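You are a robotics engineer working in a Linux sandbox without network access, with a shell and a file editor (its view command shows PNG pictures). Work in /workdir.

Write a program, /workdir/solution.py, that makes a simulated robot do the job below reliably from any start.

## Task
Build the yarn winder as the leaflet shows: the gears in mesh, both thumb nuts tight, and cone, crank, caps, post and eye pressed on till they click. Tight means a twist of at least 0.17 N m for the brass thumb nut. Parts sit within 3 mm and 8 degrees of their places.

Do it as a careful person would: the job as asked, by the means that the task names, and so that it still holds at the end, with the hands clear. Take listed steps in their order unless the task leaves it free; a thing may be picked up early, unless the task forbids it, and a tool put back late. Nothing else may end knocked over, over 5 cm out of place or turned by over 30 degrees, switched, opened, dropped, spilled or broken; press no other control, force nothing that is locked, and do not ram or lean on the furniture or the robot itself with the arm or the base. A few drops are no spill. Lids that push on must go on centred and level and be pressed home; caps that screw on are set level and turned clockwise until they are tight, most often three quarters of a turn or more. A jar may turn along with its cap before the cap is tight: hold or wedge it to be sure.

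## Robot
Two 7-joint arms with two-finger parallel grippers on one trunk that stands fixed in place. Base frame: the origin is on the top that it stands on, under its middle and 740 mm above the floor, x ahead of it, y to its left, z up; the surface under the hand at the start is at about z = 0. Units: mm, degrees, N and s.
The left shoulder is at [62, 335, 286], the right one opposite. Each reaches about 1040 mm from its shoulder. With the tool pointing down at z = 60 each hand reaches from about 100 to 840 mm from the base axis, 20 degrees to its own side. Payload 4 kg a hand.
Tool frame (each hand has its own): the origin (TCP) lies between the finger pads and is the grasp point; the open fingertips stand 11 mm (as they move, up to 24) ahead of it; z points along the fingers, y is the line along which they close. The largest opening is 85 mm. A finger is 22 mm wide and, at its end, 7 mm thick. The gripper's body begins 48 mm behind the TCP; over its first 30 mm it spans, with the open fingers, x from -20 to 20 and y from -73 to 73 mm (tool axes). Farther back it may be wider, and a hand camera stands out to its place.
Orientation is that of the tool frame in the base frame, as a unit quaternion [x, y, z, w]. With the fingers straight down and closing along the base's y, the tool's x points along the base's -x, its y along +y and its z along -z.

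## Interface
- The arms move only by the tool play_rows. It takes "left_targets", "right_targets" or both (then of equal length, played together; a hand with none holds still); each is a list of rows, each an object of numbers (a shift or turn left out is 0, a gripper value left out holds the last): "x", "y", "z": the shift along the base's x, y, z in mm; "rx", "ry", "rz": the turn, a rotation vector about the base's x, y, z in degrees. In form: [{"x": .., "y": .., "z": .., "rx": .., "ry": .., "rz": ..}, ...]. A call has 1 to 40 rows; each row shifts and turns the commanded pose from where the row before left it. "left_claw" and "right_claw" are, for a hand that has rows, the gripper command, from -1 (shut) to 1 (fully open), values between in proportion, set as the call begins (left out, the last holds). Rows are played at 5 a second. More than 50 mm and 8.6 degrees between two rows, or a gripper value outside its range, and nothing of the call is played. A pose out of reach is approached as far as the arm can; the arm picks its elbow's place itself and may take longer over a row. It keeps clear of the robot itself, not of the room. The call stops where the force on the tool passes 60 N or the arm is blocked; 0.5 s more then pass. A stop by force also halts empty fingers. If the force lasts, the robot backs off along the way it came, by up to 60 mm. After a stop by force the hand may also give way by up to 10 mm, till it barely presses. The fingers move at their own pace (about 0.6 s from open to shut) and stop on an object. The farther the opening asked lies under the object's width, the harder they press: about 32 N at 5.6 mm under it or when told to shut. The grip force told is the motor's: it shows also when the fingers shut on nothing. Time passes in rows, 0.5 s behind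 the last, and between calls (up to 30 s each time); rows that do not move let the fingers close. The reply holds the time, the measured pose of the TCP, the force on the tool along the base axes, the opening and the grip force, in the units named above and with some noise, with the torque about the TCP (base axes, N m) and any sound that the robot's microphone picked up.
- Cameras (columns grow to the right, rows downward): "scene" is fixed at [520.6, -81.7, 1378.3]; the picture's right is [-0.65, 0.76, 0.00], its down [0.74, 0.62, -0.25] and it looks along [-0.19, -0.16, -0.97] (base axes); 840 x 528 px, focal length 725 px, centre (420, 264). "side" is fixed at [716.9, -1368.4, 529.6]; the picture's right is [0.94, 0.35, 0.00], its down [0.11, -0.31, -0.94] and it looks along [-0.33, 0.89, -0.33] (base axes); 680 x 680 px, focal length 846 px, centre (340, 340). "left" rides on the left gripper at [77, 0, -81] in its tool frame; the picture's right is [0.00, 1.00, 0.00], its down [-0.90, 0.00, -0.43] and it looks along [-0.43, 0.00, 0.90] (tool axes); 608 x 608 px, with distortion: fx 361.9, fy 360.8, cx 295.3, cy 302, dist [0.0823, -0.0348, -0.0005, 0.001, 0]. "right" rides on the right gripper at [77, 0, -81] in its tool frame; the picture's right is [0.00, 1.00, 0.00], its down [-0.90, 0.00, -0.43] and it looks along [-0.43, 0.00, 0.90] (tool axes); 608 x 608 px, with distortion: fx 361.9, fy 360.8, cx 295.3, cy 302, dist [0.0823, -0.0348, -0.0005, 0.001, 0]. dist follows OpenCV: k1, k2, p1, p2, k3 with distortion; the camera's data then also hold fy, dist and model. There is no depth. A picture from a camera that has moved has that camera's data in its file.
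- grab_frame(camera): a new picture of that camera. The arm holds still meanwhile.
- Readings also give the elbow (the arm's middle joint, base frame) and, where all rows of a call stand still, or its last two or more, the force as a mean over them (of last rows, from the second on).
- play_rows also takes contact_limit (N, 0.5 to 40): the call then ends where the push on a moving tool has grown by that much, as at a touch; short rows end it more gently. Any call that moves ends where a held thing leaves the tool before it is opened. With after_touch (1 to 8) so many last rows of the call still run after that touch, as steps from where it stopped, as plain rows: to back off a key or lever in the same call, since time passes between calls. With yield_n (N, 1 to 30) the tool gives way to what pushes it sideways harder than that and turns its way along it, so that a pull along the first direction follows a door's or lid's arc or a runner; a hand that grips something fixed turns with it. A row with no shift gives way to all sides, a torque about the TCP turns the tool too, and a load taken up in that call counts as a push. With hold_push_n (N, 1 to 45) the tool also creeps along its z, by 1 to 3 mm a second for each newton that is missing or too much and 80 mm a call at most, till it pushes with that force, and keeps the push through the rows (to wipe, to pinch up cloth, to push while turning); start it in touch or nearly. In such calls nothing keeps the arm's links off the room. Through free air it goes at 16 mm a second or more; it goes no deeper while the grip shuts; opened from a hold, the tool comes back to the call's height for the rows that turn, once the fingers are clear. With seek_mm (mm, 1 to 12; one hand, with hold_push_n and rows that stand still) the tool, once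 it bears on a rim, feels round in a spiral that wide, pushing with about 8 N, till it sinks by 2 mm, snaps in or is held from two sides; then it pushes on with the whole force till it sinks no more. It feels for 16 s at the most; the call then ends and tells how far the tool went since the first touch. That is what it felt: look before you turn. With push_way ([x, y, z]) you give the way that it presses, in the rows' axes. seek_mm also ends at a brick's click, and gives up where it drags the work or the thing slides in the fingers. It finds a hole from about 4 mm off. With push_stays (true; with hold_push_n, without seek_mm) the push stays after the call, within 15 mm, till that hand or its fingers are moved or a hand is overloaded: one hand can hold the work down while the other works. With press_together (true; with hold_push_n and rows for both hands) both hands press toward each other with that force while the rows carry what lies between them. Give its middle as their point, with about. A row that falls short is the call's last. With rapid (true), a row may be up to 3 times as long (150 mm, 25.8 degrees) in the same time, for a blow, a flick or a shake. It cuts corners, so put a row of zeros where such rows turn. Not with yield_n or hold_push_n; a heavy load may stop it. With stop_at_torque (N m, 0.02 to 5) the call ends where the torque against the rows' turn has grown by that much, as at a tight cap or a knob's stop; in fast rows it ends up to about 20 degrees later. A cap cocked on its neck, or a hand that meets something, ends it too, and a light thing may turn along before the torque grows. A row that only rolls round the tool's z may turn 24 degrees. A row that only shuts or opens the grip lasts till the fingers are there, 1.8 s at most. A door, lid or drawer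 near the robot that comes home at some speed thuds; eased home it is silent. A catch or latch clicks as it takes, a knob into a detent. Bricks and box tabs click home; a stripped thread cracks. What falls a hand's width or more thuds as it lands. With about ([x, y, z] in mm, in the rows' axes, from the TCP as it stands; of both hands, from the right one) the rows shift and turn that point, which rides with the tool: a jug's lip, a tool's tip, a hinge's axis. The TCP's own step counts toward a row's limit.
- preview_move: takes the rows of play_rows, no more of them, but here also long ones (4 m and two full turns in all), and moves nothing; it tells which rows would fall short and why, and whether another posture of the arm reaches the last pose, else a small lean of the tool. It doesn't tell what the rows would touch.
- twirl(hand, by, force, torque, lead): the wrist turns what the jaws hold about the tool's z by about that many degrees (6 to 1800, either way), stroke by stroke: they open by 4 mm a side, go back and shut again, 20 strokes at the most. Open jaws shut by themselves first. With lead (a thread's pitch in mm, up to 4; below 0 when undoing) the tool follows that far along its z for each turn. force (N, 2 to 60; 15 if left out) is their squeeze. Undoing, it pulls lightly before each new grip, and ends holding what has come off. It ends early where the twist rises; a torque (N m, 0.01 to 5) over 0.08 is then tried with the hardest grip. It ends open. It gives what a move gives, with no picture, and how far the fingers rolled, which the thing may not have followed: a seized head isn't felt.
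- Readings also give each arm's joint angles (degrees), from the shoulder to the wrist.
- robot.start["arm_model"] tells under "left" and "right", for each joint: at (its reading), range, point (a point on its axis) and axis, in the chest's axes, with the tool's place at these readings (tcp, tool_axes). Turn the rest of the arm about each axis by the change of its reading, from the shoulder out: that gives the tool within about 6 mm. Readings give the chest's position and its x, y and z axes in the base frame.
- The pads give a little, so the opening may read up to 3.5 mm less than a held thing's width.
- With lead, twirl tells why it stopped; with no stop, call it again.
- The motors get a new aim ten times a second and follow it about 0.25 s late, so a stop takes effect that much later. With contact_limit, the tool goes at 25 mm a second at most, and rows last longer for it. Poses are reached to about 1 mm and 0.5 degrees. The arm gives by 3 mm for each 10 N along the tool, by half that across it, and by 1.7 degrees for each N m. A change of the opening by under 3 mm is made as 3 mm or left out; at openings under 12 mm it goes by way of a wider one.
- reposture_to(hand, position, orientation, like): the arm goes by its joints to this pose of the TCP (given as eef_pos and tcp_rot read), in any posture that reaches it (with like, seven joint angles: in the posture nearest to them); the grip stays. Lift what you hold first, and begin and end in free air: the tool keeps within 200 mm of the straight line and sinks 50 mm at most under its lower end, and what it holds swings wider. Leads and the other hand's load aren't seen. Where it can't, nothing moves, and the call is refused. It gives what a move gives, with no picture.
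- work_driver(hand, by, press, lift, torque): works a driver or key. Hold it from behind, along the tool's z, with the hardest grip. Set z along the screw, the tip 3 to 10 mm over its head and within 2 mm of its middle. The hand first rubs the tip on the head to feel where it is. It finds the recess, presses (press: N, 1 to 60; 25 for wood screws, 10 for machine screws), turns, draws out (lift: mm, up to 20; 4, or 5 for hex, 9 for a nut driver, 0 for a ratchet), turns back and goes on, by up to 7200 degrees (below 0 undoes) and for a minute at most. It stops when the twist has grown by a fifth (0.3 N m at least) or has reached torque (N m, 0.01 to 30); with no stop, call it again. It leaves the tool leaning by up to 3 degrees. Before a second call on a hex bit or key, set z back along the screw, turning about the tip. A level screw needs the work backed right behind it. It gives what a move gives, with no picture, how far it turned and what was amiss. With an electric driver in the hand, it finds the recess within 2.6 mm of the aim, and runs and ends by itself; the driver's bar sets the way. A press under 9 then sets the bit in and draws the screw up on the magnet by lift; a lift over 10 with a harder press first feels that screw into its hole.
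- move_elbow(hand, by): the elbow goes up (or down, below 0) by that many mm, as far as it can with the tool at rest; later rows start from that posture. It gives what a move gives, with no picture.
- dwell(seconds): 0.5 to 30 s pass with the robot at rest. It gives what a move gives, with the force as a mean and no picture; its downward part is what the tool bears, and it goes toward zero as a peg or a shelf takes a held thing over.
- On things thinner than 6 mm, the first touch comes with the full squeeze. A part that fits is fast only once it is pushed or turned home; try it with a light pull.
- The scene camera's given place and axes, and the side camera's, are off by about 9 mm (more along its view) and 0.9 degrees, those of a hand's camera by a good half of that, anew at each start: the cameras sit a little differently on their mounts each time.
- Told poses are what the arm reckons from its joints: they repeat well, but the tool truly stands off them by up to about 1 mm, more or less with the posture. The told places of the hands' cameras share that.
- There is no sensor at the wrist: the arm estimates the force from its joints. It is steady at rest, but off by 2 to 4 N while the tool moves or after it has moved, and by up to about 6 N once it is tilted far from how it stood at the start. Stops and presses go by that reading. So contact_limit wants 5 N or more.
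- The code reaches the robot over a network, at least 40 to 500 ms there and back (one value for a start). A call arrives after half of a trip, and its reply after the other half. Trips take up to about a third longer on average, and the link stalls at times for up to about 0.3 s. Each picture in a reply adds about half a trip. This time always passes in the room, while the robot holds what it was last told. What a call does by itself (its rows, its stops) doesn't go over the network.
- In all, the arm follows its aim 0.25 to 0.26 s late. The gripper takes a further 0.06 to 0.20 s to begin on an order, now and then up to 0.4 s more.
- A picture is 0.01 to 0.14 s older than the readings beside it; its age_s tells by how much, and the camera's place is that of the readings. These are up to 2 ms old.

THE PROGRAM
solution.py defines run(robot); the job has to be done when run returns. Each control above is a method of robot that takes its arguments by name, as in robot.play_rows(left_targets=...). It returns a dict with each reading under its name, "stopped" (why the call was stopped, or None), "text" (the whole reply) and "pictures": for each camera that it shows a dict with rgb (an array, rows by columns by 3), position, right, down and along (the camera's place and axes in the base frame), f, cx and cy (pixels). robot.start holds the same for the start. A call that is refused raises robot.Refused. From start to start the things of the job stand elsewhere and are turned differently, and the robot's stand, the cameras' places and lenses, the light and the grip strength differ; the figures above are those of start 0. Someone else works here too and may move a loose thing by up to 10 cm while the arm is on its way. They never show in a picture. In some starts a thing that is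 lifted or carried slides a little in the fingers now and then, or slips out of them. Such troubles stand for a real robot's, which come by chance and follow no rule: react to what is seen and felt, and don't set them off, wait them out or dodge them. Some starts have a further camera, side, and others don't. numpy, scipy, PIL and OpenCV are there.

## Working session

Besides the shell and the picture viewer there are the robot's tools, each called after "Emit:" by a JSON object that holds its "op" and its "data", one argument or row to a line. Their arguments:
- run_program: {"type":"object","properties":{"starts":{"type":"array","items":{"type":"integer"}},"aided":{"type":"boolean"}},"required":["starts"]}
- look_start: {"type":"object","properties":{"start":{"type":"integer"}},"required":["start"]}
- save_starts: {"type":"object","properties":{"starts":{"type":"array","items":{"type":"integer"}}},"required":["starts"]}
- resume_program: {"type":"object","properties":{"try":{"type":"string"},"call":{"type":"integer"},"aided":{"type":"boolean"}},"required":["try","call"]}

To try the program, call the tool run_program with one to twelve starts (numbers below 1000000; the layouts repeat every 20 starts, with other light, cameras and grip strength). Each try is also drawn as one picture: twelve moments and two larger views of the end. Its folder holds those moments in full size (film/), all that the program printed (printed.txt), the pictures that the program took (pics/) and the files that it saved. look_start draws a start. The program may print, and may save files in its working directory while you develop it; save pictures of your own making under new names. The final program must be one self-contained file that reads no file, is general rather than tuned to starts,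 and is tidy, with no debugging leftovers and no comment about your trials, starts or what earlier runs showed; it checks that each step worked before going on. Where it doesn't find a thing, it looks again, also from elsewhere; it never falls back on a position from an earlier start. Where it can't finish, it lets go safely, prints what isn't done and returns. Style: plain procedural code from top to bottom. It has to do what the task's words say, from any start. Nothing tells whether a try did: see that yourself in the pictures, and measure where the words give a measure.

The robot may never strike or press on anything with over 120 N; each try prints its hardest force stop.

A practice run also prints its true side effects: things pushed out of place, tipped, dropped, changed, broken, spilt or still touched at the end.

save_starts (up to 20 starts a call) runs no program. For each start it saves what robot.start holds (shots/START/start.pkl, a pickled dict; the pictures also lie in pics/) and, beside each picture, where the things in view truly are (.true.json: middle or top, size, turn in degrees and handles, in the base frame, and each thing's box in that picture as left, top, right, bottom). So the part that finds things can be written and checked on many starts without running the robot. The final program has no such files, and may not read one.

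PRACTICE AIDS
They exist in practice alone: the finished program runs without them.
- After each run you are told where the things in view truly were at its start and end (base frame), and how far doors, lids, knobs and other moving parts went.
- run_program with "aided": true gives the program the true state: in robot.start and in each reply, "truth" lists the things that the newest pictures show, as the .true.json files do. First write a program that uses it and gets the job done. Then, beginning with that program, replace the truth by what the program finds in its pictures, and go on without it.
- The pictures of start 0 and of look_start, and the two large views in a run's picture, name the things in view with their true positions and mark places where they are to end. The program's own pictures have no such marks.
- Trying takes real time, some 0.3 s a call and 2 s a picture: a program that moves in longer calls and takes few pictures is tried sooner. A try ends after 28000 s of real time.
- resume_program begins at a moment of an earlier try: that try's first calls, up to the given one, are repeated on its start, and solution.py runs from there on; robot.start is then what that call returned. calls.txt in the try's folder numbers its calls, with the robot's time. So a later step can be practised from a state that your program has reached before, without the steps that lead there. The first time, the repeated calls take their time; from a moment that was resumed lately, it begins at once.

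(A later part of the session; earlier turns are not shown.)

```bash
cd /workdir && cat src/f_parts.py
```

```text
# ---------------------------------------------------------------- finding the parts

COLOURS = {"bush": "brass", "nut": "brass", "pinion": "blue", "platter": "blue", "drive gear": "green",
           "green cap": "green", "eye": "green", "crank": "purple", "spacer": "black", "end cap": "black",
           "double gear": "white", "cone": "white", "grip": "white", "bridge": "grey", "post": "grey"}
TINTS = {"purple": 1, "blue": 2, "green": 3, "brass": 4}
HIDDEN_TURNS = {"pinion": range(-72, 73, 36), "double gear": range(-90, 90, 9), "drive gear": range(-80, 81, 20),
                "post": range(-45, 45, 15), "bridge": (0, 180)}
OTHER_TILTS = {"bush": [180], "nut": [180], "platter": [135, 180], "drive gear": [35], "double gear": [180],
               "green cap": [180], "end cap": [135, 180], "crank": [180]}
TABLE = np.stack(np.meshgrid(np.arange(-575, 576, 25), np.arange(-425, 326, 25), [6]), axis=-1)[:, :, 0]


def lying(kind, roll=0, tilt=90):
    """The pose in which a part comes to rest when it is tipped so that its side at heading roll rises."""
    shape, T = SHAPES[kind], pose(turn=(0, -tilt, 0)) @ spin(-roll)
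    for _ in range(3):
        hull = cv2.convexHull(np.float32(apply(T, shape.corners)[:, [0, 2]]))[:, 0]
        after = np.roll(hull, -1, axis=0)
        weight_at = apply(T, shape.centroid)[0]
        under = (hull[:, 0] <= weight_at) != (after[:, 0] <= weight_at)
        run = (after - hull)[under][np.argmin((hull + after)[under, 1])]
        T = pose(turn=(0, wrap(heading(run), 180), 0)) @ T
    return raised(T, -apply(T, shape.corners)[:, 2].min())


@functools.cache
def attitudes(kind):
    """The ways in which a part may rest on the table."""
    if kind == "bridge":
        return [np.eye(4), pose((0, 0, 12))]
    on_a_side = [lying(kind, roll) for roll in {"crank": (97.4, -97.4), "eye": (0, 90)}.get(kind, (0,))]
    return [np.eye(4)] + on_a_side + [lying(kind, 0, tilt) for tilt in OTHER_TILTS.get(kind, ())]


def is_round(kind, T):
    return kind not in (*HIDDEN_TURNS, "crank", "eye") and abs(T[2, 2]) > 0.97


def unlike_ground(tone, usable, outside, tolerance):
    """Which pixels are unlike the ground around them. outside: how far each lies beyond that sort of ground."""
    sure = usable & (outside < -25)
    if sure.sum() < 400:
        return np.ones_like(sure)
    usual = ground = np.median(tone[sure], axis=0)
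    for slack in (2.2, 1.2, 1):
        alike = usable & (outside < 40) & (norm((tone - ground) / tolerance, axis=2) < slack)
        sums = np.dstack([tone * alike[..., None], np.float32(alike)])
        sums = cv2.resize(sums, None, fx=1 / 8, fy=1 / 8, interpolation=cv2.INTER_AREA)
        sums = cv2.resize(cv2.GaussianBlur(sums, (0, 0), 3.5), tone.shape[1::-1])
        ground = (sums[..., :3] + 0.003 * usual) / (sums[..., 3:] + 0.003)
    return (outside >= 40) | (norm((tone - ground) / tolerance, axis=2) > 1)


def is_loose(thing):
    return thing.kind in COLOURS and not thing.hand and all(thing is not built for built in world.built.values())


def loose_parts(kind=None):
    return [thing for thing in world.things if is_loose(thing) and kind in (None, thing.kind)]


def beside(view, things):
    """Which pixels of a view are well clear of these things."""
    hulls = [apply(thing.T, hull) for thing in things for hull in SHAPES[thing.kind].hulls]
    image = paint(view, np.ones_like(view.clear), hulls, 0) if hulls else np.ones_like(view.clear)
    return cv2.erode(image, np.ones((9, 9)), borderValue=0) > 0


def blank_out(view, things):
    """Leaves known things out of the search in a view."""
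    view.open &= beside(view, things)
    view.masks = {colour: mask * view.open for colour, mask in view.masks.items()}


def tint_of(kind):
    return TINTS.get(COLOURS.get(kind), 0) if kind != "base" else TINTS["purple"]


def sort_pixels(view, over_winder=False):
    """Notes where a view may show loose parts, and what stands out from the table there, by colour."""
    smooth = cv2.GaussianBlur(np.float32(cv2.medianBlur(view.rgb, 5)), (0, 0), 0.7)
    tone = np.log(smooth + 8) @ np.float32([[1 / 3, 1, -0.5], [1 / 3, 0, 1], [1 / 3, -1, -0.5]])
    light, warm, green = cv2.split(tone)
    view.tint = np.select([green < -0.15, warm < -0.35, green - warm / 2 > 0.12, (warm > 0.6) | (green > 0.12)],
                          list(TINTS.values()))
    coarse = np.stack(np.meshgrid(*[np.arange(3.5, size, 8) for size in view.size]), axis=-1)
    ground = apply(inv(world.room), on_level(view, coarse, 0)).reshape(*coarse.shape[:2], 3)
    x, y, _ = cv2.split(cv2.resize(ground, view.size))
    built = [*world.built.values(), Record(kind="pins", T=world.base.T)]
    table = (view.clear > 0) & (np.abs(x) < 585) & (y > -430) & (y < 350) & beside(view, all_but(*loose_parts(), *built))
    free = beside(view, built)
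    view.open = table & free
    off_mat = np.maximum(np.abs(x) - 400, np.abs(y) - 150)
    odd = unlike_ground(tone, view.open, off_mat, (0.25, 0.05, 0.05))
    odd &= unlike_ground(tone, view.open & (warm > 0.21), -off_mat, (0.3, 0.15, 0.07))
    odd |= cv2.dilate(np.uint8(free), np.ones((17, 17))) == 0
    for tint in range(5) if over_winder else ():
        view.open |= table & (view.tint == tint) & beside(view, [thing for thing in built if tint_of(thing.kind) == tint])
    plain = view.tint == 0
    masks = {"white": plain & (light > 4.3), "grey": plain, "black": plain & (light < 4.85)}
    masks.update({colour: view.tint == tint for colour, tint in TINTS.items()})
    masks["brass"] |= plain & (light > 5.35)
    view.masks = {colour: cv2.morphologyEx(np.uint8(view.open & odd & mask), cv2.MORPH_OPEN, np.ones((3, 3)))
                  for colour, mask in masks.items()}


def match_outline(view, kind, T, reach):
    """Slides a part's outline over the pixels of its colour. Returns the best fit, the share in sight and the pose."""
    shape = SHAPES[kind]
    pixels = project(view, apply(T, shape.corners))
    corner = np.floor(pixels.min(axis=0)).astype(int) - 8
    size = (pixels.max(axis=0) + 9 - corner).astype(int)
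    if size.max() > 700 or np.any(corner > view.size) or np.any(corner + size < 0):
        return 0, 0, T
    inside = paint(view, np.zeros(size[::-1], np.uint8), [apply(T, hull) for hull in shape.hulls], 1, corner)
    ring = cv2.dilate(inside, np.ones((12, 12))) - cv2.dilate(inside, np.ones((4, 4)))
    shifts = np.linspace(-reach, reach, min(reach + 1, 13)).round().astype(int)
    shares = []
    for zone in (inside, ring):
        rows, columns = np.unravel_index(np.resize(np.flatnonzero(zone), 1 + zone.sum())[::1 + zone.sum() // 150], zone.shape)
        at = (np.clip(rows + corner[1] + shifts[:, None, None], 0, view.size[1] - 1),
              np.clip(columns + corner[0] + shifts[:, None], 0, view.size[0] - 1))
        shares += [view.masks[COLOURS[kind]][at].mean(axis=2), view.open[at].mean(axis=2) + 0.01]
    fit, share = shares[0] / shares[1] - shares[2] / shares[3], shares[1]
    row, column = np.unravel_index(np.argmax(fit * np.sqrt(share)), fit.shape)
    middle = apply(T, shape.middle)
    moved = on_level(view, project(view, middle) + shifts[[column, row]], middle[2])[0]
    return fit[row, column], share[row, column], pose(moved - middle) @ T


def turned_about_middle(kind, T, angle):
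    middle = apply(T, SHAPES[kind].middle)
    return pose(middle) @ spin(angle) @ pose(-middle) @ T


def settle(kind, T, views, reaches=(6, 3, 2, 1.5)):
    """Fits a part that rests on the table to the edges in the views. Returns its pose and the score."""
    spread = (3, 3, 0.3, 0, 0, 0 if is_round(kind, T) else 8)
    frame = pose(apply(T, SHAPES[kind].middle))
    motion, score = fit_edges([Record(kind=kind, T=T)], views, spread, reaches, frame, all_but(*loose_parts()))
    return motion @ T, score


def settle_at_any_turn(kind, T, views):
    """The same, for parts whose outline says little about the way they are turned."""
    T, score = settle(kind, T, views)
    if kind not in HIDDEN_TURNS or abs(T[2, 2]) < 0.97:
        return T, score
    fits = [settle(kind, turned_about_middle(kind, T, angle), views, (3, 2, 1.5)) for angle in HIDDEN_TURNS[kind]]
    return max(fits, key=lambda fit: fit[1])


def floor_at(view, pixel):
    """The height of what a part seen at this pixel would lie on: the bridge, the base or the table."""
    for name, floor in (("bridge", 54), ("base", 14)):
        if name in world.built:
            place = apply(inv(world.built[name].T), on_level(view, pixel, floor + 7)[0])
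            if np.all(np.abs(place[:2]) < SHAPES[name].corners[:, :2].max(axis=0)):
                return floor
    return 0


def guesses(view, kind, least_fit=0.5):
    """Yields the poses in which a part of this kind would explain a patch of its colour, and how well."""
    shape = SHAPES[kind]
    _, _, patches, centres = cv2.connectedComponentsWithStats(view.masks[COLOURS[kind]])
    for (_, _, width, height, area), centre in zip(patches[1:], centres[1:]):
        scale = view.lens[0, 0] / norm(on_level(view, centre, 10)[0] - camera(view)[:3, 3])
        extents = np.sort(np.ptp(shape.corners, axis=0)) * scale
        if scale < 0.55 or not 0.3 * extents[0] * extents[1] < area < 10 * extents[1] * extents[2]:
            continue
        for attitude in attitudes(kind):
            attitude = raised(attitude, floor_at(view, centre))
            middle = apply(attitude, shape.middle)
            T = pose(on_level(view, centre, middle[2])[0] - middle) @ attitude
            any_turn = is_round(kind, T) or kind in HIDDEN_TURNS and kind != "bridge" and abs(T[2, 2]) > 0.97
            reach = int(max(width, height) // 3 + 3)
            for turns in ([0], [0]) if any_turn else (range(0, 360, 24), (-8, 0, 8), (-3, 0, 3)):
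                matches = [match_outline(view, kind, turned_about_middle(kind, T, turn), reach) for turn in turns]
                fit, share, T = max(matches, key=lambda match: match[0] * np.sqrt(match[1]))
                reach = max(reach // 3, 3)
            if fit > least_fit and share > least_fit + 0.05:
                yield T, fit


def weigh(guess, view):
    """Adds what a view says for or against a guess, weighted by how well it shows that place."""
    fit, share, T = match_outline(view, guess.kind, guess.T, 4)
    distance = norm(guess.T[:3, 3] - camera(view)[:3, 3])
    if share > 0.5 and distance < 650:
        weight = (share * min(330 / distance, 1.2)) ** 2
        guess.evidence += weight * fit * max(settle(guess.kind, start, [view], (3, 2, 1.5))[1] for start in (T, guess.T)) if fit > 0.3 else 0
        guess.weight += weight
        guess.views += [view] * int(fit > 0.3)
    usual = lean(guess.T) < 10 or guess.kind in ("cone", "crank", "eye")
    guess.rank = guess.evidence / (guess.weight + 0.3) * (1 if usual else 0.6)


def missing_kinds():
    kinds = [step.kind for step in STEPS]
    return [kind for kind in COLOURS if kinds.count(kind) > sum(thing.kind == kind for thing in world.things)]


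def overlap(first, second):
    clouds = [apply(thing.T, SHAPES[thing.kind].cloud) for thing in (first, second)]
    return cdist(*clouds).min() < 2.5 or norm(clouds[0].mean(axis=0) - clouds[1].mean(axis=0)) < 15


def add_guesses(pool, view, views):
    """Weighs the guesses so far against a new view, and adds those that it suggests."""
    sort_pixels(view)
    blank_out(view, loose_parts())
    views.append(view)
    for guess in pool:
        weigh(guess, view)
    for kind in missing_kinds():
        for T, _ in guesses(view, kind):
            T, score = settle(kind, T, [view])
            if score > 0.2 or kind in HIDDEN_TURNS and score > 0.12:
                pool.append(Record(kind=kind, T=settle_at_any_turn(kind, T, [view])[0], evidence=0, weight=0, views=[]))
                for each in views:
                    weigh(pool[-1], each)


def accept_guesses(pool, views, least_rank):
    """Puts the parts on the map that are sure enough. Returns the guesses that are still open."""
    undecided = []
    for guess in sorted(pool, key=lambda guess: -guess.rank):
        if guess.rank < 0.08 or guess.kind not in missing_kinds() or any(overlap(guess, part) for part in loose_parts()):
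            continue
        rivals = [other.rank for other in pool if other.kind != guess.kind and norm(other.T[:2, 3] - guess.T[:2, 3]) < 20]
        needed = least_rank * (0.75 if COLOURS[guess.kind] == "grey" else 1.3 if is_round(guess.kind, guess.T) else 1)
        if guess.rank < max(needed, 1.25 * max(rivals, default=0)):
            undecided.append(guess)
            continue
        nearest = sorted(guess.views, key=lambda view: norm(guess.T[:3, 3] - view.told[:3, 3]))[:3]
        new = [add_thing(guess.kind, settle_at_any_turn(guess.kind, guess.T, nearest)[0])]
        log("found", guess.kind, fmt(new[0].T), "rank %.2f weight %.1f" % (guess.rank, guess.weight))  #D
        if guess.kind == "bridge" and guess.T[2, 3] > 6:
            new.append(add_thing("rest", raised(new[0].T, -new[0].T[2, 3])))
        for view in views:
            blank_out(view, new)
    return undecided


def shown(view):
    """How well a view shows each place of the table, from 0 to 1."""
    points, eye = apply(world.room, TABLE.reshape(-1, 3)), camera(view)[:3, 3]
    quality = np.clip((700 - norm(points - eye, axis=1)) / 300, 0, 1) * in_sight(view, project(view, points), 25)
    for thing in world.things:
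        if SHAPES[thing.kind].radius > 150:
            back, index = inv(thing.T), np.flatnonzero(quality)
            quality[index[hidden(SHAPES[thing.kind], apply(back, eye), apply(back, points[index]))]] = 0
    return quality.reshape(TABLE.shape[:2])


def around(point, radius):
    """Weights for the places of the table, which fall off with the distance from a point."""
    return np.exp(-(norm(TABLE - apply(inv(world.room), point * (1, 1, 0)), axis=2) / radius) ** 2)


def likely_places():
    x, y = TABLE[..., 0], TABLE[..., 1]
    weights = np.clip((540 - np.abs(x)) / 80, 0.1, 1) * np.clip((380 - np.abs(y + 40)) / 80, 0.1, 1)
    return weights * ((np.abs(x) > 200) | (y < 170))


def look_where_wanted(wanted, height):
    """Takes a picture of the part of the table that is most wanted. Returns the place aimed at, and the view or None."""
    dense = cv2.GaussianBlur(wanted, (0, 0), 1 if height < 200 else 2.5, borderType=cv2.BORDER_CONSTANT)
    target = apply(world.room, TABLE[np.unravel_index(dense.argmax(), dense.shape)])
    return target, look_down(target, height, lambda view: np.sum(wanted * shown(view)))


def survey(first_views=()):
    """Looks over the table till all parts are on the map, with a closer look in between where a guess is in doubt."""
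    wanted, pool, views, fresh = likely_places(), [], [], list(first_views)
    patience = np.ones_like(wanted)
    for count in range(24):
        for view in fresh:
            wanted *= 1 - 0.8 * shown(view)
            add_guesses(pool, view, views)
            pool = accept_guesses(pool, views, 0.5 if view is not fresh[-1] else 0.3 if count < 14 else 0.2)
        if not missing_kinds():
            break
        doubts = sum((guess.rank * around(guess.T[:3, 3], 35) * patience for guess in pool[:3]), 0 * wanted)
        closer = count > 1 and count % 2 == 0 and doubts.max() > 0.13
        target, view = look_where_wanted(doubts, 160) if closer else look_where_wanted(wanted, 250)
        patience *= 1 - 0.6 * around(target, 60) * closer
        log("search", count, missing_kinds(), target.round(), [(g.kind, round(float(g.rank), 2)) for g in pool[:3]])  #D
        wanted *= 1 - 0.5 * around(target, 90)
        fresh = [view] if view else []


def look_at_loose_part(part, view):
    """Measures where a part stands, from close by, and notes the parts around it that are gone."""
    sort_pixels(view, True)
    for thing in loose_parts():
        fit, share, _ = match_outline(view, thing.kind, thing.T, 8)
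        if thing is not part and world.setbacks < 2 and share > 0.9 and fit < 0.15 and norm(thing.T[:3, 3] - view.told[:3, 3]) < 300:
            log("gone?", thing.kind, fmt(thing.T), fit, share)  #D
            lose(thing)
    fit, share, shifted = match_outline(view, part.kind, part.T, 24)
    T, score = max([settle(part.kind, start, [view], (8, 5, 3, 2, 1.5)) for start in (part.T, shifted)], key=lambda fit: fit[1])
    T, score = settle_at_any_turn(part.kind, T, [view])
    log("look", part.kind, step_between(part.T, T), "fit %.2f share %.2f score %.2f" % (fit, share, score))  #D
    if score < 0.2 or score < 0.35 and fit < 0.35:
        keep("miss_" + part.kind, view, part.T[:3, 3], 200, 2)  #D
        lose(part)
    part.T = T
    if world.last_seen is not None:
        raise Setback("a part is not where it was")
```

```bash
cd /workdir && cat src/b_shapes.py src/d_arms.py
```

```text
# ---------------------------------------------------------------- shapes of the parts

def rectangle(a, b, corner=0.0):
    if not corner:
        return np.array([[a, -b], [a, b], [-a, b], [-a, -b]], float)
    half = np.array([[a, corner - b], [a, b - corner], [a - corner, b], [corner - a, b]], float)
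    return np.vstack([half, -half])


def loft(*levels, x=0.0, y=0.0):
    """A convex solid from (outline, height) levels; a single level is a mark on a face."""
    return np.array([np.c_[outline, np.full(len(outline), z)] for outline, z in levels]) + (x, y, 0)


def lathe(*levels, x=0.0, sides=24):
    angle = np.arange(sides) * 2 * np.pi / sides
    circle = np.c_[np.cos(angle), np.sin(angle)] * (1 + 2.5 / sides ** 2)
    return loft(*[(circle * radius, z) for radius, z in levels], x=x)


def rod(radius, low, high, chamfer=0.0, x=0.0):
    if not chamfer:
        return lathe((radius, low), (radius, high), x=x, sides=32)
    return lathe((radius, low), (radius, high - 1.5 * chamfer), (radius - chamfer, high), x=x)


def prism(outline, low, high):
    return loft((outline, low), (outline, high))


def peg(half, low, high, chamfer, x=0.0, y=0.0):
    side, top = rectangle(half, half), rectangle(half - chamfer, half - chamfer)
    return loft((side, low), (side, high - 2 * chamfer), (top, high), x=x, y=y)


def toothed(count, root, tip, low, high, phase=0):
    middle = root + 0.55 * (tip - root)
    tooth = np.array([[root - 1, -1.6], [middle, -1.4], [tip, -0.6], [tip, 0.6], [middle, 1.4], [root - 1, 1.6]])
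    teeth = [apply(spin(phase + 360 * i / count), prism(tooth, low, high)) for i in range(count)]
    return [rod(root, low, high)] + teeth


def hole(radius, z, x=0.0):
    return lathe((radius, z), x=x)


def underside(mark):
    return mark[:, ::-1]


def skin(solid, spacing):
    """Points all over the sides and the top of a solid."""
    solid = np.concatenate([solid, 0 * solid[-1:] + solid[-1].mean(axis=0)])
    rings = np.vstack([np.linspace(a, b, int(norm(b - a, axis=1).max() / spacing) + 2) for a, b in zip(solid, solid[1:])])
    after = np.roll(rings, -1, axis=1)
    return np.linspace(rings, after, int(norm(after - rings, axis=2).max() / spacing) + 2).reshape(-1, 3)


def make_shape(solids, marks=()):
    """Points along all edges with the faces beside them, and the planes that bound each solid."""
    edges, planes = [], []
    for index, piece in enumerate([*solids, *marks]):
        after = np.roll(piece, -1, axis=1)
        centre = piece[-1].mean(axis=0)
        top = np.broadcast_to(unit(np.cross(piece[-1] - centre, after[-1] - centre).sum(axis=0)), piece[:1].shape)
        if len(piece) == 1:
            edges += [(a, b, top[0, 0], top[0, 0], True, -1) for a, b in zip(piece[0], after[0])]
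            continue
        side = unit(np.cross(after[:-1] - piece[:-1], piece[1:] - piece[:-1]))
        faces = np.concatenate([-top, side, top])
        rims, ribs = (piece, after, faces[:-1], faces[1:]), (piece[:-1], piece[1:], np.roll(side, 1, axis=1), side)
        for group, blunt in ((rims, 0.82), (ribs, 0.6)):
            edges += [(a, b, m, n, m @ n < blunt, index) for a, b, m, n in zip(*[g.reshape(-1, 3) for g in group])]
        normals = np.vstack([side.reshape(-1, 3), -top[0, 0], top[0, 0]])
        anchors = np.vstack([piece[:-1].reshape(-1, 3), piece[0, 0], piece[-1, 0]])
        planes.append(np.c_[normals, -np.sum(normals * anchors, axis=1)])
    a, b, face1, face2, sharp, owner = map(np.array, zip(*edges))
    counts = np.maximum(np.round(norm(b - a, axis=1) / 1.5), 1).astype(int)
    edge = np.repeat(np.arange(len(a)), counts)
    points = a[edge] + (b - a)[edge] * np.concatenate([(np.arange(n) + 0.5) / n for n in counts])[:, None]
    corners = np.vstack([solid.reshape(-1, 3) for solid in solids])
    middle = (corners.min(axis=0) + corners.max(axis=0)) / 2
    radius = norm(corners - middle, axis=1).max()
    spacing = np.clip(radius / 12, 4, 10)
    cloud = np.vstack([corners, points] + [skin(solid, spacing) for solid in solids])
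    cloud = cloud[np.unique(np.round(cloud / spacing), axis=0, return_index=True)[1]]
    volumes = [np.ptp(solid, axis=(0, 1)).prod() for solid in solids]
    hulls = [skin(solid, 15) if radius > 150 else solid.reshape(-1, 3) for solid in solids]
    return Record(hulls=hulls, corners=corners, points=points, along=unit(b - a)[edge], face1=face1[edge],
                  face2=face2[edge], sharp=sharp[edge], owner=owner[edge], planes=np.vstack(planes),
                  first_plane=np.cumsum([0] + [len(p) for p in planes[:-1]]), cloud=cloud, middle=middle, radius=radius,
                  centroid=np.average([solid.mean(axis=(0, 1)) for solid in solids], axis=0, weights=volumes))


AXLES = (-31, 8, 50)
STUDS = (-62, 92)
POST_PEG = (-94, 22)
CRANK_PIN = 34
CRANK_OUTLINE = np.array([[42.9, -3.8], [42.9, 3.8], [39, 8.2], [-5.4, 14], [-12.9, 8.1], [-12.9, -8.1],
                          [-5.4, -14], [39, -8.2]])
EYE_RING = pose((0, 0, 22.2), (0, 90, 0))
SHEET = pose((0, 2.1, 3.7), (-29.5, 0, 0))
PANELS = [apply(SHEET @ pose((80.9 * (column - 2), 0, 51.7 + 87.9 * row), (90, 0, 0)), loft((rectangle(40.45, 43.95), 0)))
          for column in range(5) for row in range(3) if (column + row) % 2 == 0]
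PINS = [rod(3.9, 14, 44, 0.7, x) for x in AXLES] + [rod(2.85, 14, 66, 0.5, x) for x in STUDS]
SHAPES = {
    "base": make_shape([prism(rectangle(110, 40, 9), 2.4, 14), peg(4.9, 14, 28.5, 0.7, *POST_PEG), *PINS]),
    "pins": make_shape(PINS),
    "bush": make_shape([rod(9.8, 0, 2.4), rod(6.3, 2.4, 26.8)], [hole(4.1, 26.8), underside(hole(4.3, 0))]),
    "pinion": make_shape(toothed(10, 11.8, 17.4, 0, 9.7, 18) + [rod(10, 9.7, 54.2), peg(5.85, 54.2, 65, 1.25)],
                         [underside(hole(6.8, 0))]),
    "double gear": make_shape(toothed(16, 20.75, 26.35, 0, 9.8) + toothed(10, 11.7, 17.4, 9.8, 20.9, 18)
                              + [rod(9.9, 20.9, 37, 1.3)], [underside(hole(6.8, 0))]),
    "drive gear": make_shape(toothed(18, 23.8, 29.3, 11.4, 21) + [rod(10, 0, 54.2), peg(5.85, 54.2, 65, 1.25)],
                             [underside(hole(6.8, 0))]),
    "spacer": make_shape([rod(7.9, 0, 32)], [hole(3.3, 32), underside(hole(3.3, 0))]),
    "bridge": make_shape([prism(rectangle(90, 16, 6), 0, 8)],
                         [hole(3.65, 8, x - 15) for x in STUDS] + [hole(10.6, 8, x - 15) for x in AXLES]),
    "nut": make_shape([rod(7, 0, 4), rod(12.5, 4, 14)], [hole(2.95, 14), underside(hole(2.95, 0))]),
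    "platter": make_shape([rod(27.9, 0, 10.6), rod(11.9, 10.6, 26.8, 1.35)]),
    "cone": make_shape([lathe((21, 0), (14, 69.7), sides=32), rod(4.9, 69.7, 77.7, 1)], [underside(hole(12.2, 0))]),
    "green cap": make_shape([lathe((13.9, 0), (13.9, 7), (13.1, 12.1), (7, 14), sides=32)], [underside(hole(5.2, 0))]),
    "crank": make_shape([prism(CRANK_OUTLINE, 0, 13), rod(3.86, 13, 44.9, 1, CRANK_PIN)],
                        [loft((rectangle(6.35, 6.35), 13)), underside(loft((rectangle(6.35, 6.35), 0)))]),
    "grip": make_shape([rod(9.9, 0, 24)], [hole(4.25, 24), underside(hole(4.25, 0))]),
    "end cap": make_shape([lathe((8, 0), (8, 9.7), (5.1, 12.8))], [underside(hole(4.1, 0))]),
    "post": make_shape([prism(rectangle(10, 10, 2.6), 0, 19.6), prism(rectangle(6.9, 6.9, 2.1), 19.6, 91.7),
                        peg(3.7, 91.7, 101, 0.8)], [underside(loft((rectangle(5.2, 5.2), 0)))]),
    "eye": make_shape([prism(rectangle(7.9, 7.9, 1.9), 0, 14), apply(EYE_RING, lathe((9.4, -2.25), (9.4, 2.25)))],
                      [apply(EYE_RING, hole(4.9, 2.25)), apply(EYE_RING, underside(hole(4.9, -2.25))),
                       underside(loft((rectangle(4, 4), 0)))]),
    "leaflet": make_shape([apply(SHEET, prism(rectangle(211.5, 1.5) + (0, 1.5), 0, 300)),
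                           prism(rectangle(211.5, 94) + (0, 101), 0, 2),
                           loft((rectangle(125, 60) + (0, 90), 2), (rectangle(125, 2) + (0, 108), 175))], PANELS),
    "rest": make_shape([prism(rectangle(4, 25) + (x, 0), 0, 12) for x in (-45, 45)] + [prism(rectangle(45, 3), 0, 4)]),
    "pole": make_shape([rod(50, 0, 45), rod(36, 45, 88), prism(rectangle(100, 28) - (20, 0), 88, 110),
                        rod(18, 110, 900) - np.array([0, 240])[:, None, None] * (1, 0, 0)]),
    "foot": make_shape([rod(53, 0, 200), lathe((53, 200), (72, 240), (72, 345))]),
}
# ---------------------------------------------------------------- the arms and their room

def tool(hand):
    turn = Rotation.from_quat(world.now[hand + "_tcp_rot"]).as_rotvec(degrees=True)
    return pose(world.now[hand + "_eef_pos"], turn)


def joints(hand):
    return np.array(world.now[hand + "_joint angles"], float)


def opening(hand):
    return world.now[hand + "_gripper_width"]


def other_hand(hand):
    return HANDS[1 - HANDS.index(hand)]


def read_arm(start, hand):
    model, chest = start["arm_model"][hand], np.array(start["chest position"])
    arm = Record(at=np.array(model["at"]), limits=np.array(model["range"]), points=np.array(model["point"]) + chest,
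                 axes=unit(np.array(model["axis"])), tcp=np.array(model["tcp"]) + chest,
                 tool_axes=np.array(model["tool_axes"]).T)
    arm.crosses = [np.cross(np.eye(3), axis) for axis in arm.axes]
    points, axes, tools = forward(arm, np.zeros((1, 7)))
    arm.signs = np.sign(np.where(np.arange(7) % 2, axes[0, :, 1], axes[0, :, 2]))
    arm.stretched = tools[0, :3, :3]
    arm.lengths = np.diff(points[0, [1, 3, 5, 7], 2])
    arm.shoulder = np.r_[points[0, 0, :2], points[0, 1, 2]]
    return arm


def forward(arm, Q):
    """For rows of joint angles: the joints' points and the TCP, the joints' axes, and the tool poses."""
    R, shift = np.tile(np.eye(3), (len(Q), 1, 1)), np.zeros((len(Q), 3))
    angles = np.radians(Q - arm.at)[:, :, None, None]
    points, axes = [], []
    for i in range(7):
        points.append(R @ arm.points[i] + shift)
        axes.append(R @ arm.axes[i])
        K = arm.crosses[i]
        R = R @ (np.eye(3) + np.sin(angles[:, i]) * K + (1 - np.cos(angles[:, i])) * (K @ K))
        shift = points[-1] - R @ arm.points[i]
    points.append(R @ arm.tcp + shift)
    tools = np.tile(np.eye(4), (len(Q), 1, 1))
    tools[:, :3, :3], tools[:, :3, 3] = R @ arm.tool_axes, points[-1]
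    return np.stack(points, axis=1), np.stack(axes, axis=1), tools


def converge(arm, Q, T):
    """Corrects joint angles till they give pose T; also tells which of them do."""
    for _ in range(5):
        points, axes, tools = forward(arm, Q)
        turn = Rotation.from_matrix(T[:3, :3] @ tools[:, :3, :3].transpose(0, 2, 1)).as_rotvec()
        miss = np.c_[T[:3, 3] - points[:, 7], 300 * turn]
        J = np.concatenate([np.cross(axes, points[:, 7:] - points[:, :7]), 300 * axes], axis=2)
        Q = Q + np.degrees(J @ np.linalg.solve(J.transpose(0, 2, 1) @ J + 100 * np.eye(6), miss[..., None]))[..., 0]
    return wrap(Q), norm(miss, axis=1) < 2


def ball_joint(R, flipped):
    angles = np.degrees(np.c_[np.arctan2(R[:, 1, 2], R[:, 0, 2]), np.arccos(np.clip(R[:, 2, 2], -1, 1)),
                              np.arctan2(R[:, 2, 1], -R[:, 2, 0])])
    return angles * (1, -1, 1) + (180, 0, 180) if flipped else angles


def joint_room(arm, Q):
    return np.minimum(Q - arm.limits[:, 0], arm.limits[:, 1] - Q)


def strain(arm, Q):
    """How awkward postures are: near a joint's limit, stretched out, or twisted."""
    room = joint_room(arm, Q)
    twists = np.maximum(40 - room[:, ::2], 0).sum(axis=1) + 0.15 * np.abs(Q[:, [2, 4]]).sum(axis=1)
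    return twists + 2 * np.maximum(15 - room[:, 1::2], 0).sum(axis=1) + np.maximum(35 - Q[:, 3], 0)


def postures(hand, T):
    """The postures with the elbow up that give tool pose T, the easiest first."""
    arm = world.arms[hand]
    upper, lower, wrist = arm.lengths
    span = T[:3, 3] - T[:3, 2] * wrist - arm.shoulder
    length = norm(span)
    if not 230 < length < upper + lower - 8:
        return np.zeros((0, 7))
    ahead = span / length
    up = unit(np.array([0, 0, 1]) - ahead * ahead[2])
    along = (upper ** 2 - lower ** 2 + length ** 2) / (2 * length)
    swing = np.radians([1, -20, 20, -40, 40])[:, None]
    elbow = along * ahead + np.sqrt(upper ** 2 - along ** 2) * (np.cos(swing) * up + np.sin(swing) * np.cross(ahead, up))
    hinge = unit(np.cross(elbow, span - elbow))
    first, second = (np.stack([np.cross(hinge, z), hinge, z], axis=2) for z in (unit(elbow), unit(span - elbow)))
    bend = np.degrees(np.arccos(np.sum(first[:, :, 2] * second[:, :, 2], axis=1)))
    last = second.transpose(0, 2, 1) @ T[:3, :3] @ arm.stretched.T
    Q = np.vstack([np.c_[ball_joint(first, i), bend, ball_joint(last, j)] for i in (0, 1) for j in (0, 1)])
    Q, exact = converge(arm, Q * arm.signs, T)
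    Q = Q[exact & (joint_room(arm, Q).min(axis=1) > 3)]
    return Q[np.argsort(strain(arm, Q))]


def fingertip(width):
    """How far the fingertips stand ahead of the TCP at an opening."""
    return np.sqrt(57.5 ** 2 - (max(width, 11) / 2 - 5.5) ** 2) - 33


def box(x, y, z, rounding=0.0):
    """A box between bounds, with its edges along z rounded: middle, half sizes and rounding."""
    bounds = np.array([x, y, z], float)
    return np.r_[bounds.mean(axis=1), np.abs(bounds[:, 1] - bounds[:, 0]) / 2, rounding]


def finger_boxes(width):
    tip = fingertip(width)
    layers = ((11, 7.5, tip - 9, tip), (11, 13, tip - 38, tip - 7), (14, 22, tip - 38, tip - 23), (14, 33, -58, tip - 34))
    return [box((-x, x), (side * width / 2, side * (width / 2 + thick)), (low, high))
            for side in (-1, 1) for x, thick, low, high in layers]


@functools.cache
def hand_boxes(width):
    links = 62 + width * 11 / 85
    return np.array(finger_boxes(width) + [
        box((-20, 20), (-links, links), (-90, -48)), box((-38, 38), (-45, 45), (-100, -70), 36),
        box((-40, 40), (-40, 40), (-240, -95), 40), box((-52, 52), (-52, 52), (-360, -230), 52),
        box((-56, -30), (-19, 19), (-128, -79)), box((63, 100), (-19, 19), (-122, -78)),
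        box((35, 70), (-10, 10), (-130, -100)), box((0, 82), (-46, 46), (-175, -128), 20)])


@functools.cache
def part_boxes(kind):
    corners = SHAPES[kind].corners
    low, high = corners.min(axis=0), corners.max(axis=0)
    round_part = norm(corners[:, :2], axis=1).max() < 1.1 * high[0]
    return np.array([box(*zip(low, high), high[0] * round_part)])


def lowest(boxes, T, normal):
    """The least extent of boxes at pose T along a direction."""
    n = normal @ T[:3, :3]
    half = boxes[:, 3:6] - boxes[:, 6:] * (1, 1, 0)
    return np.min(boxes[:, :3] @ n - half @ np.abs(n) - boxes[:, 6] * norm(n[:2])) + normal @ T[:3, 3]


def clearance(boxes, T, cloud):
    """The distance, up to 30, from boxes at pose T to a cloud of points and to the wall."""
    low, high = (boxes[:, :3] - boxes[:, 3:6]).min(axis=0), (boxes[:, :3] + boxes[:, 3:6]).max(axis=0)
    for i in (1, 0, 2):
        along = cloud @ T[:3, i] - T[:3, 3] @ T[:3, i]
        cloud = cloud[(along > low[i] - 30) & (along < high[i] + 30)]
    local = (cloud - T[:3, 3]) @ T[:3, :3]
    outside = np.maximum(np.abs(local[:, None] - boxes[:, :3]) - boxes[:, 3:6] + boxes[:, 6:] * (1, 1, 0), 0)
    distance = np.hypot(np.maximum(np.hypot(outside[..., 0], outside[..., 1]) - boxes[:, 6], 0), outside[..., 2])
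    return min(distance.min(initial=30), lowest(boxes, T, world.wall[:3]) + world.wall[3])


def above_table(boxes, T):
    return lowest(boxes, T, np.array([0, 0, 1.0]))


def obstacles(*ignored):
    return np.vstack([apply(thing.T, SHAPES[thing.kind].cloud) for thing in all_but(*ignored) if not thing.hand])


def add_thing(kind, T):
    world.things.append(Record(kind=kind, T=T, hand=None))
    return world.things[-1]


def note_room():
    """Keeps what stands tall, for the arms' links to stay off."""
    cloud = obstacles()
    world.tall, world.postures = cloud[cloud[:, 2] > 85][::3], {}


def links(hand, q):
    """Points along the arm from the shoulder to the fingers."""
    points = forward(world.arms[hand], q[None])[0][0, [1, 3, 5, 7]]
    return np.vstack([np.linspace(a, b, 6) for a, b in zip(points, points[1:])])


def off_wall(points):
    return np.min(points @ world.wall[:3]) + world.wall[3]


def link_room(hand, q):
    """How much more room than they need the arm's links have, from the wall and from what stands tall."""
    points = links(hand, q)[3:13]
    return min(off_wall(points) - 70, cdist(points, world.tall).min() - 58)


def is_cut_off(hand, T):
    """Whether pose T lies on the far side of a shoulder that stands too near the wall for the hand to pass."""
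    shoulder, along = world.arms[hand].shoulder, np.cross(world.wall[:3], (0, 0, 1))
    return off_wall(shoulder) < 350 and ((T[:3, 3] - shoulder) @ along) * (shoulder @ along) > 0


def easiest_posture(hand, T):
    """The easiest posture for pose T; None if there is none or it has no room."""
    key = (hand, (T * (50, 50, 50, 0.5)).round().astype(int).tobytes())
    if key not in world.postures:
        easiest = [] if is_cut_off(hand, T) else postures(hand, T)[:1]
        world.postures[key] = next((q for q in easiest if link_room(hand, q) > 0), None)
    return world.postures[key]
```

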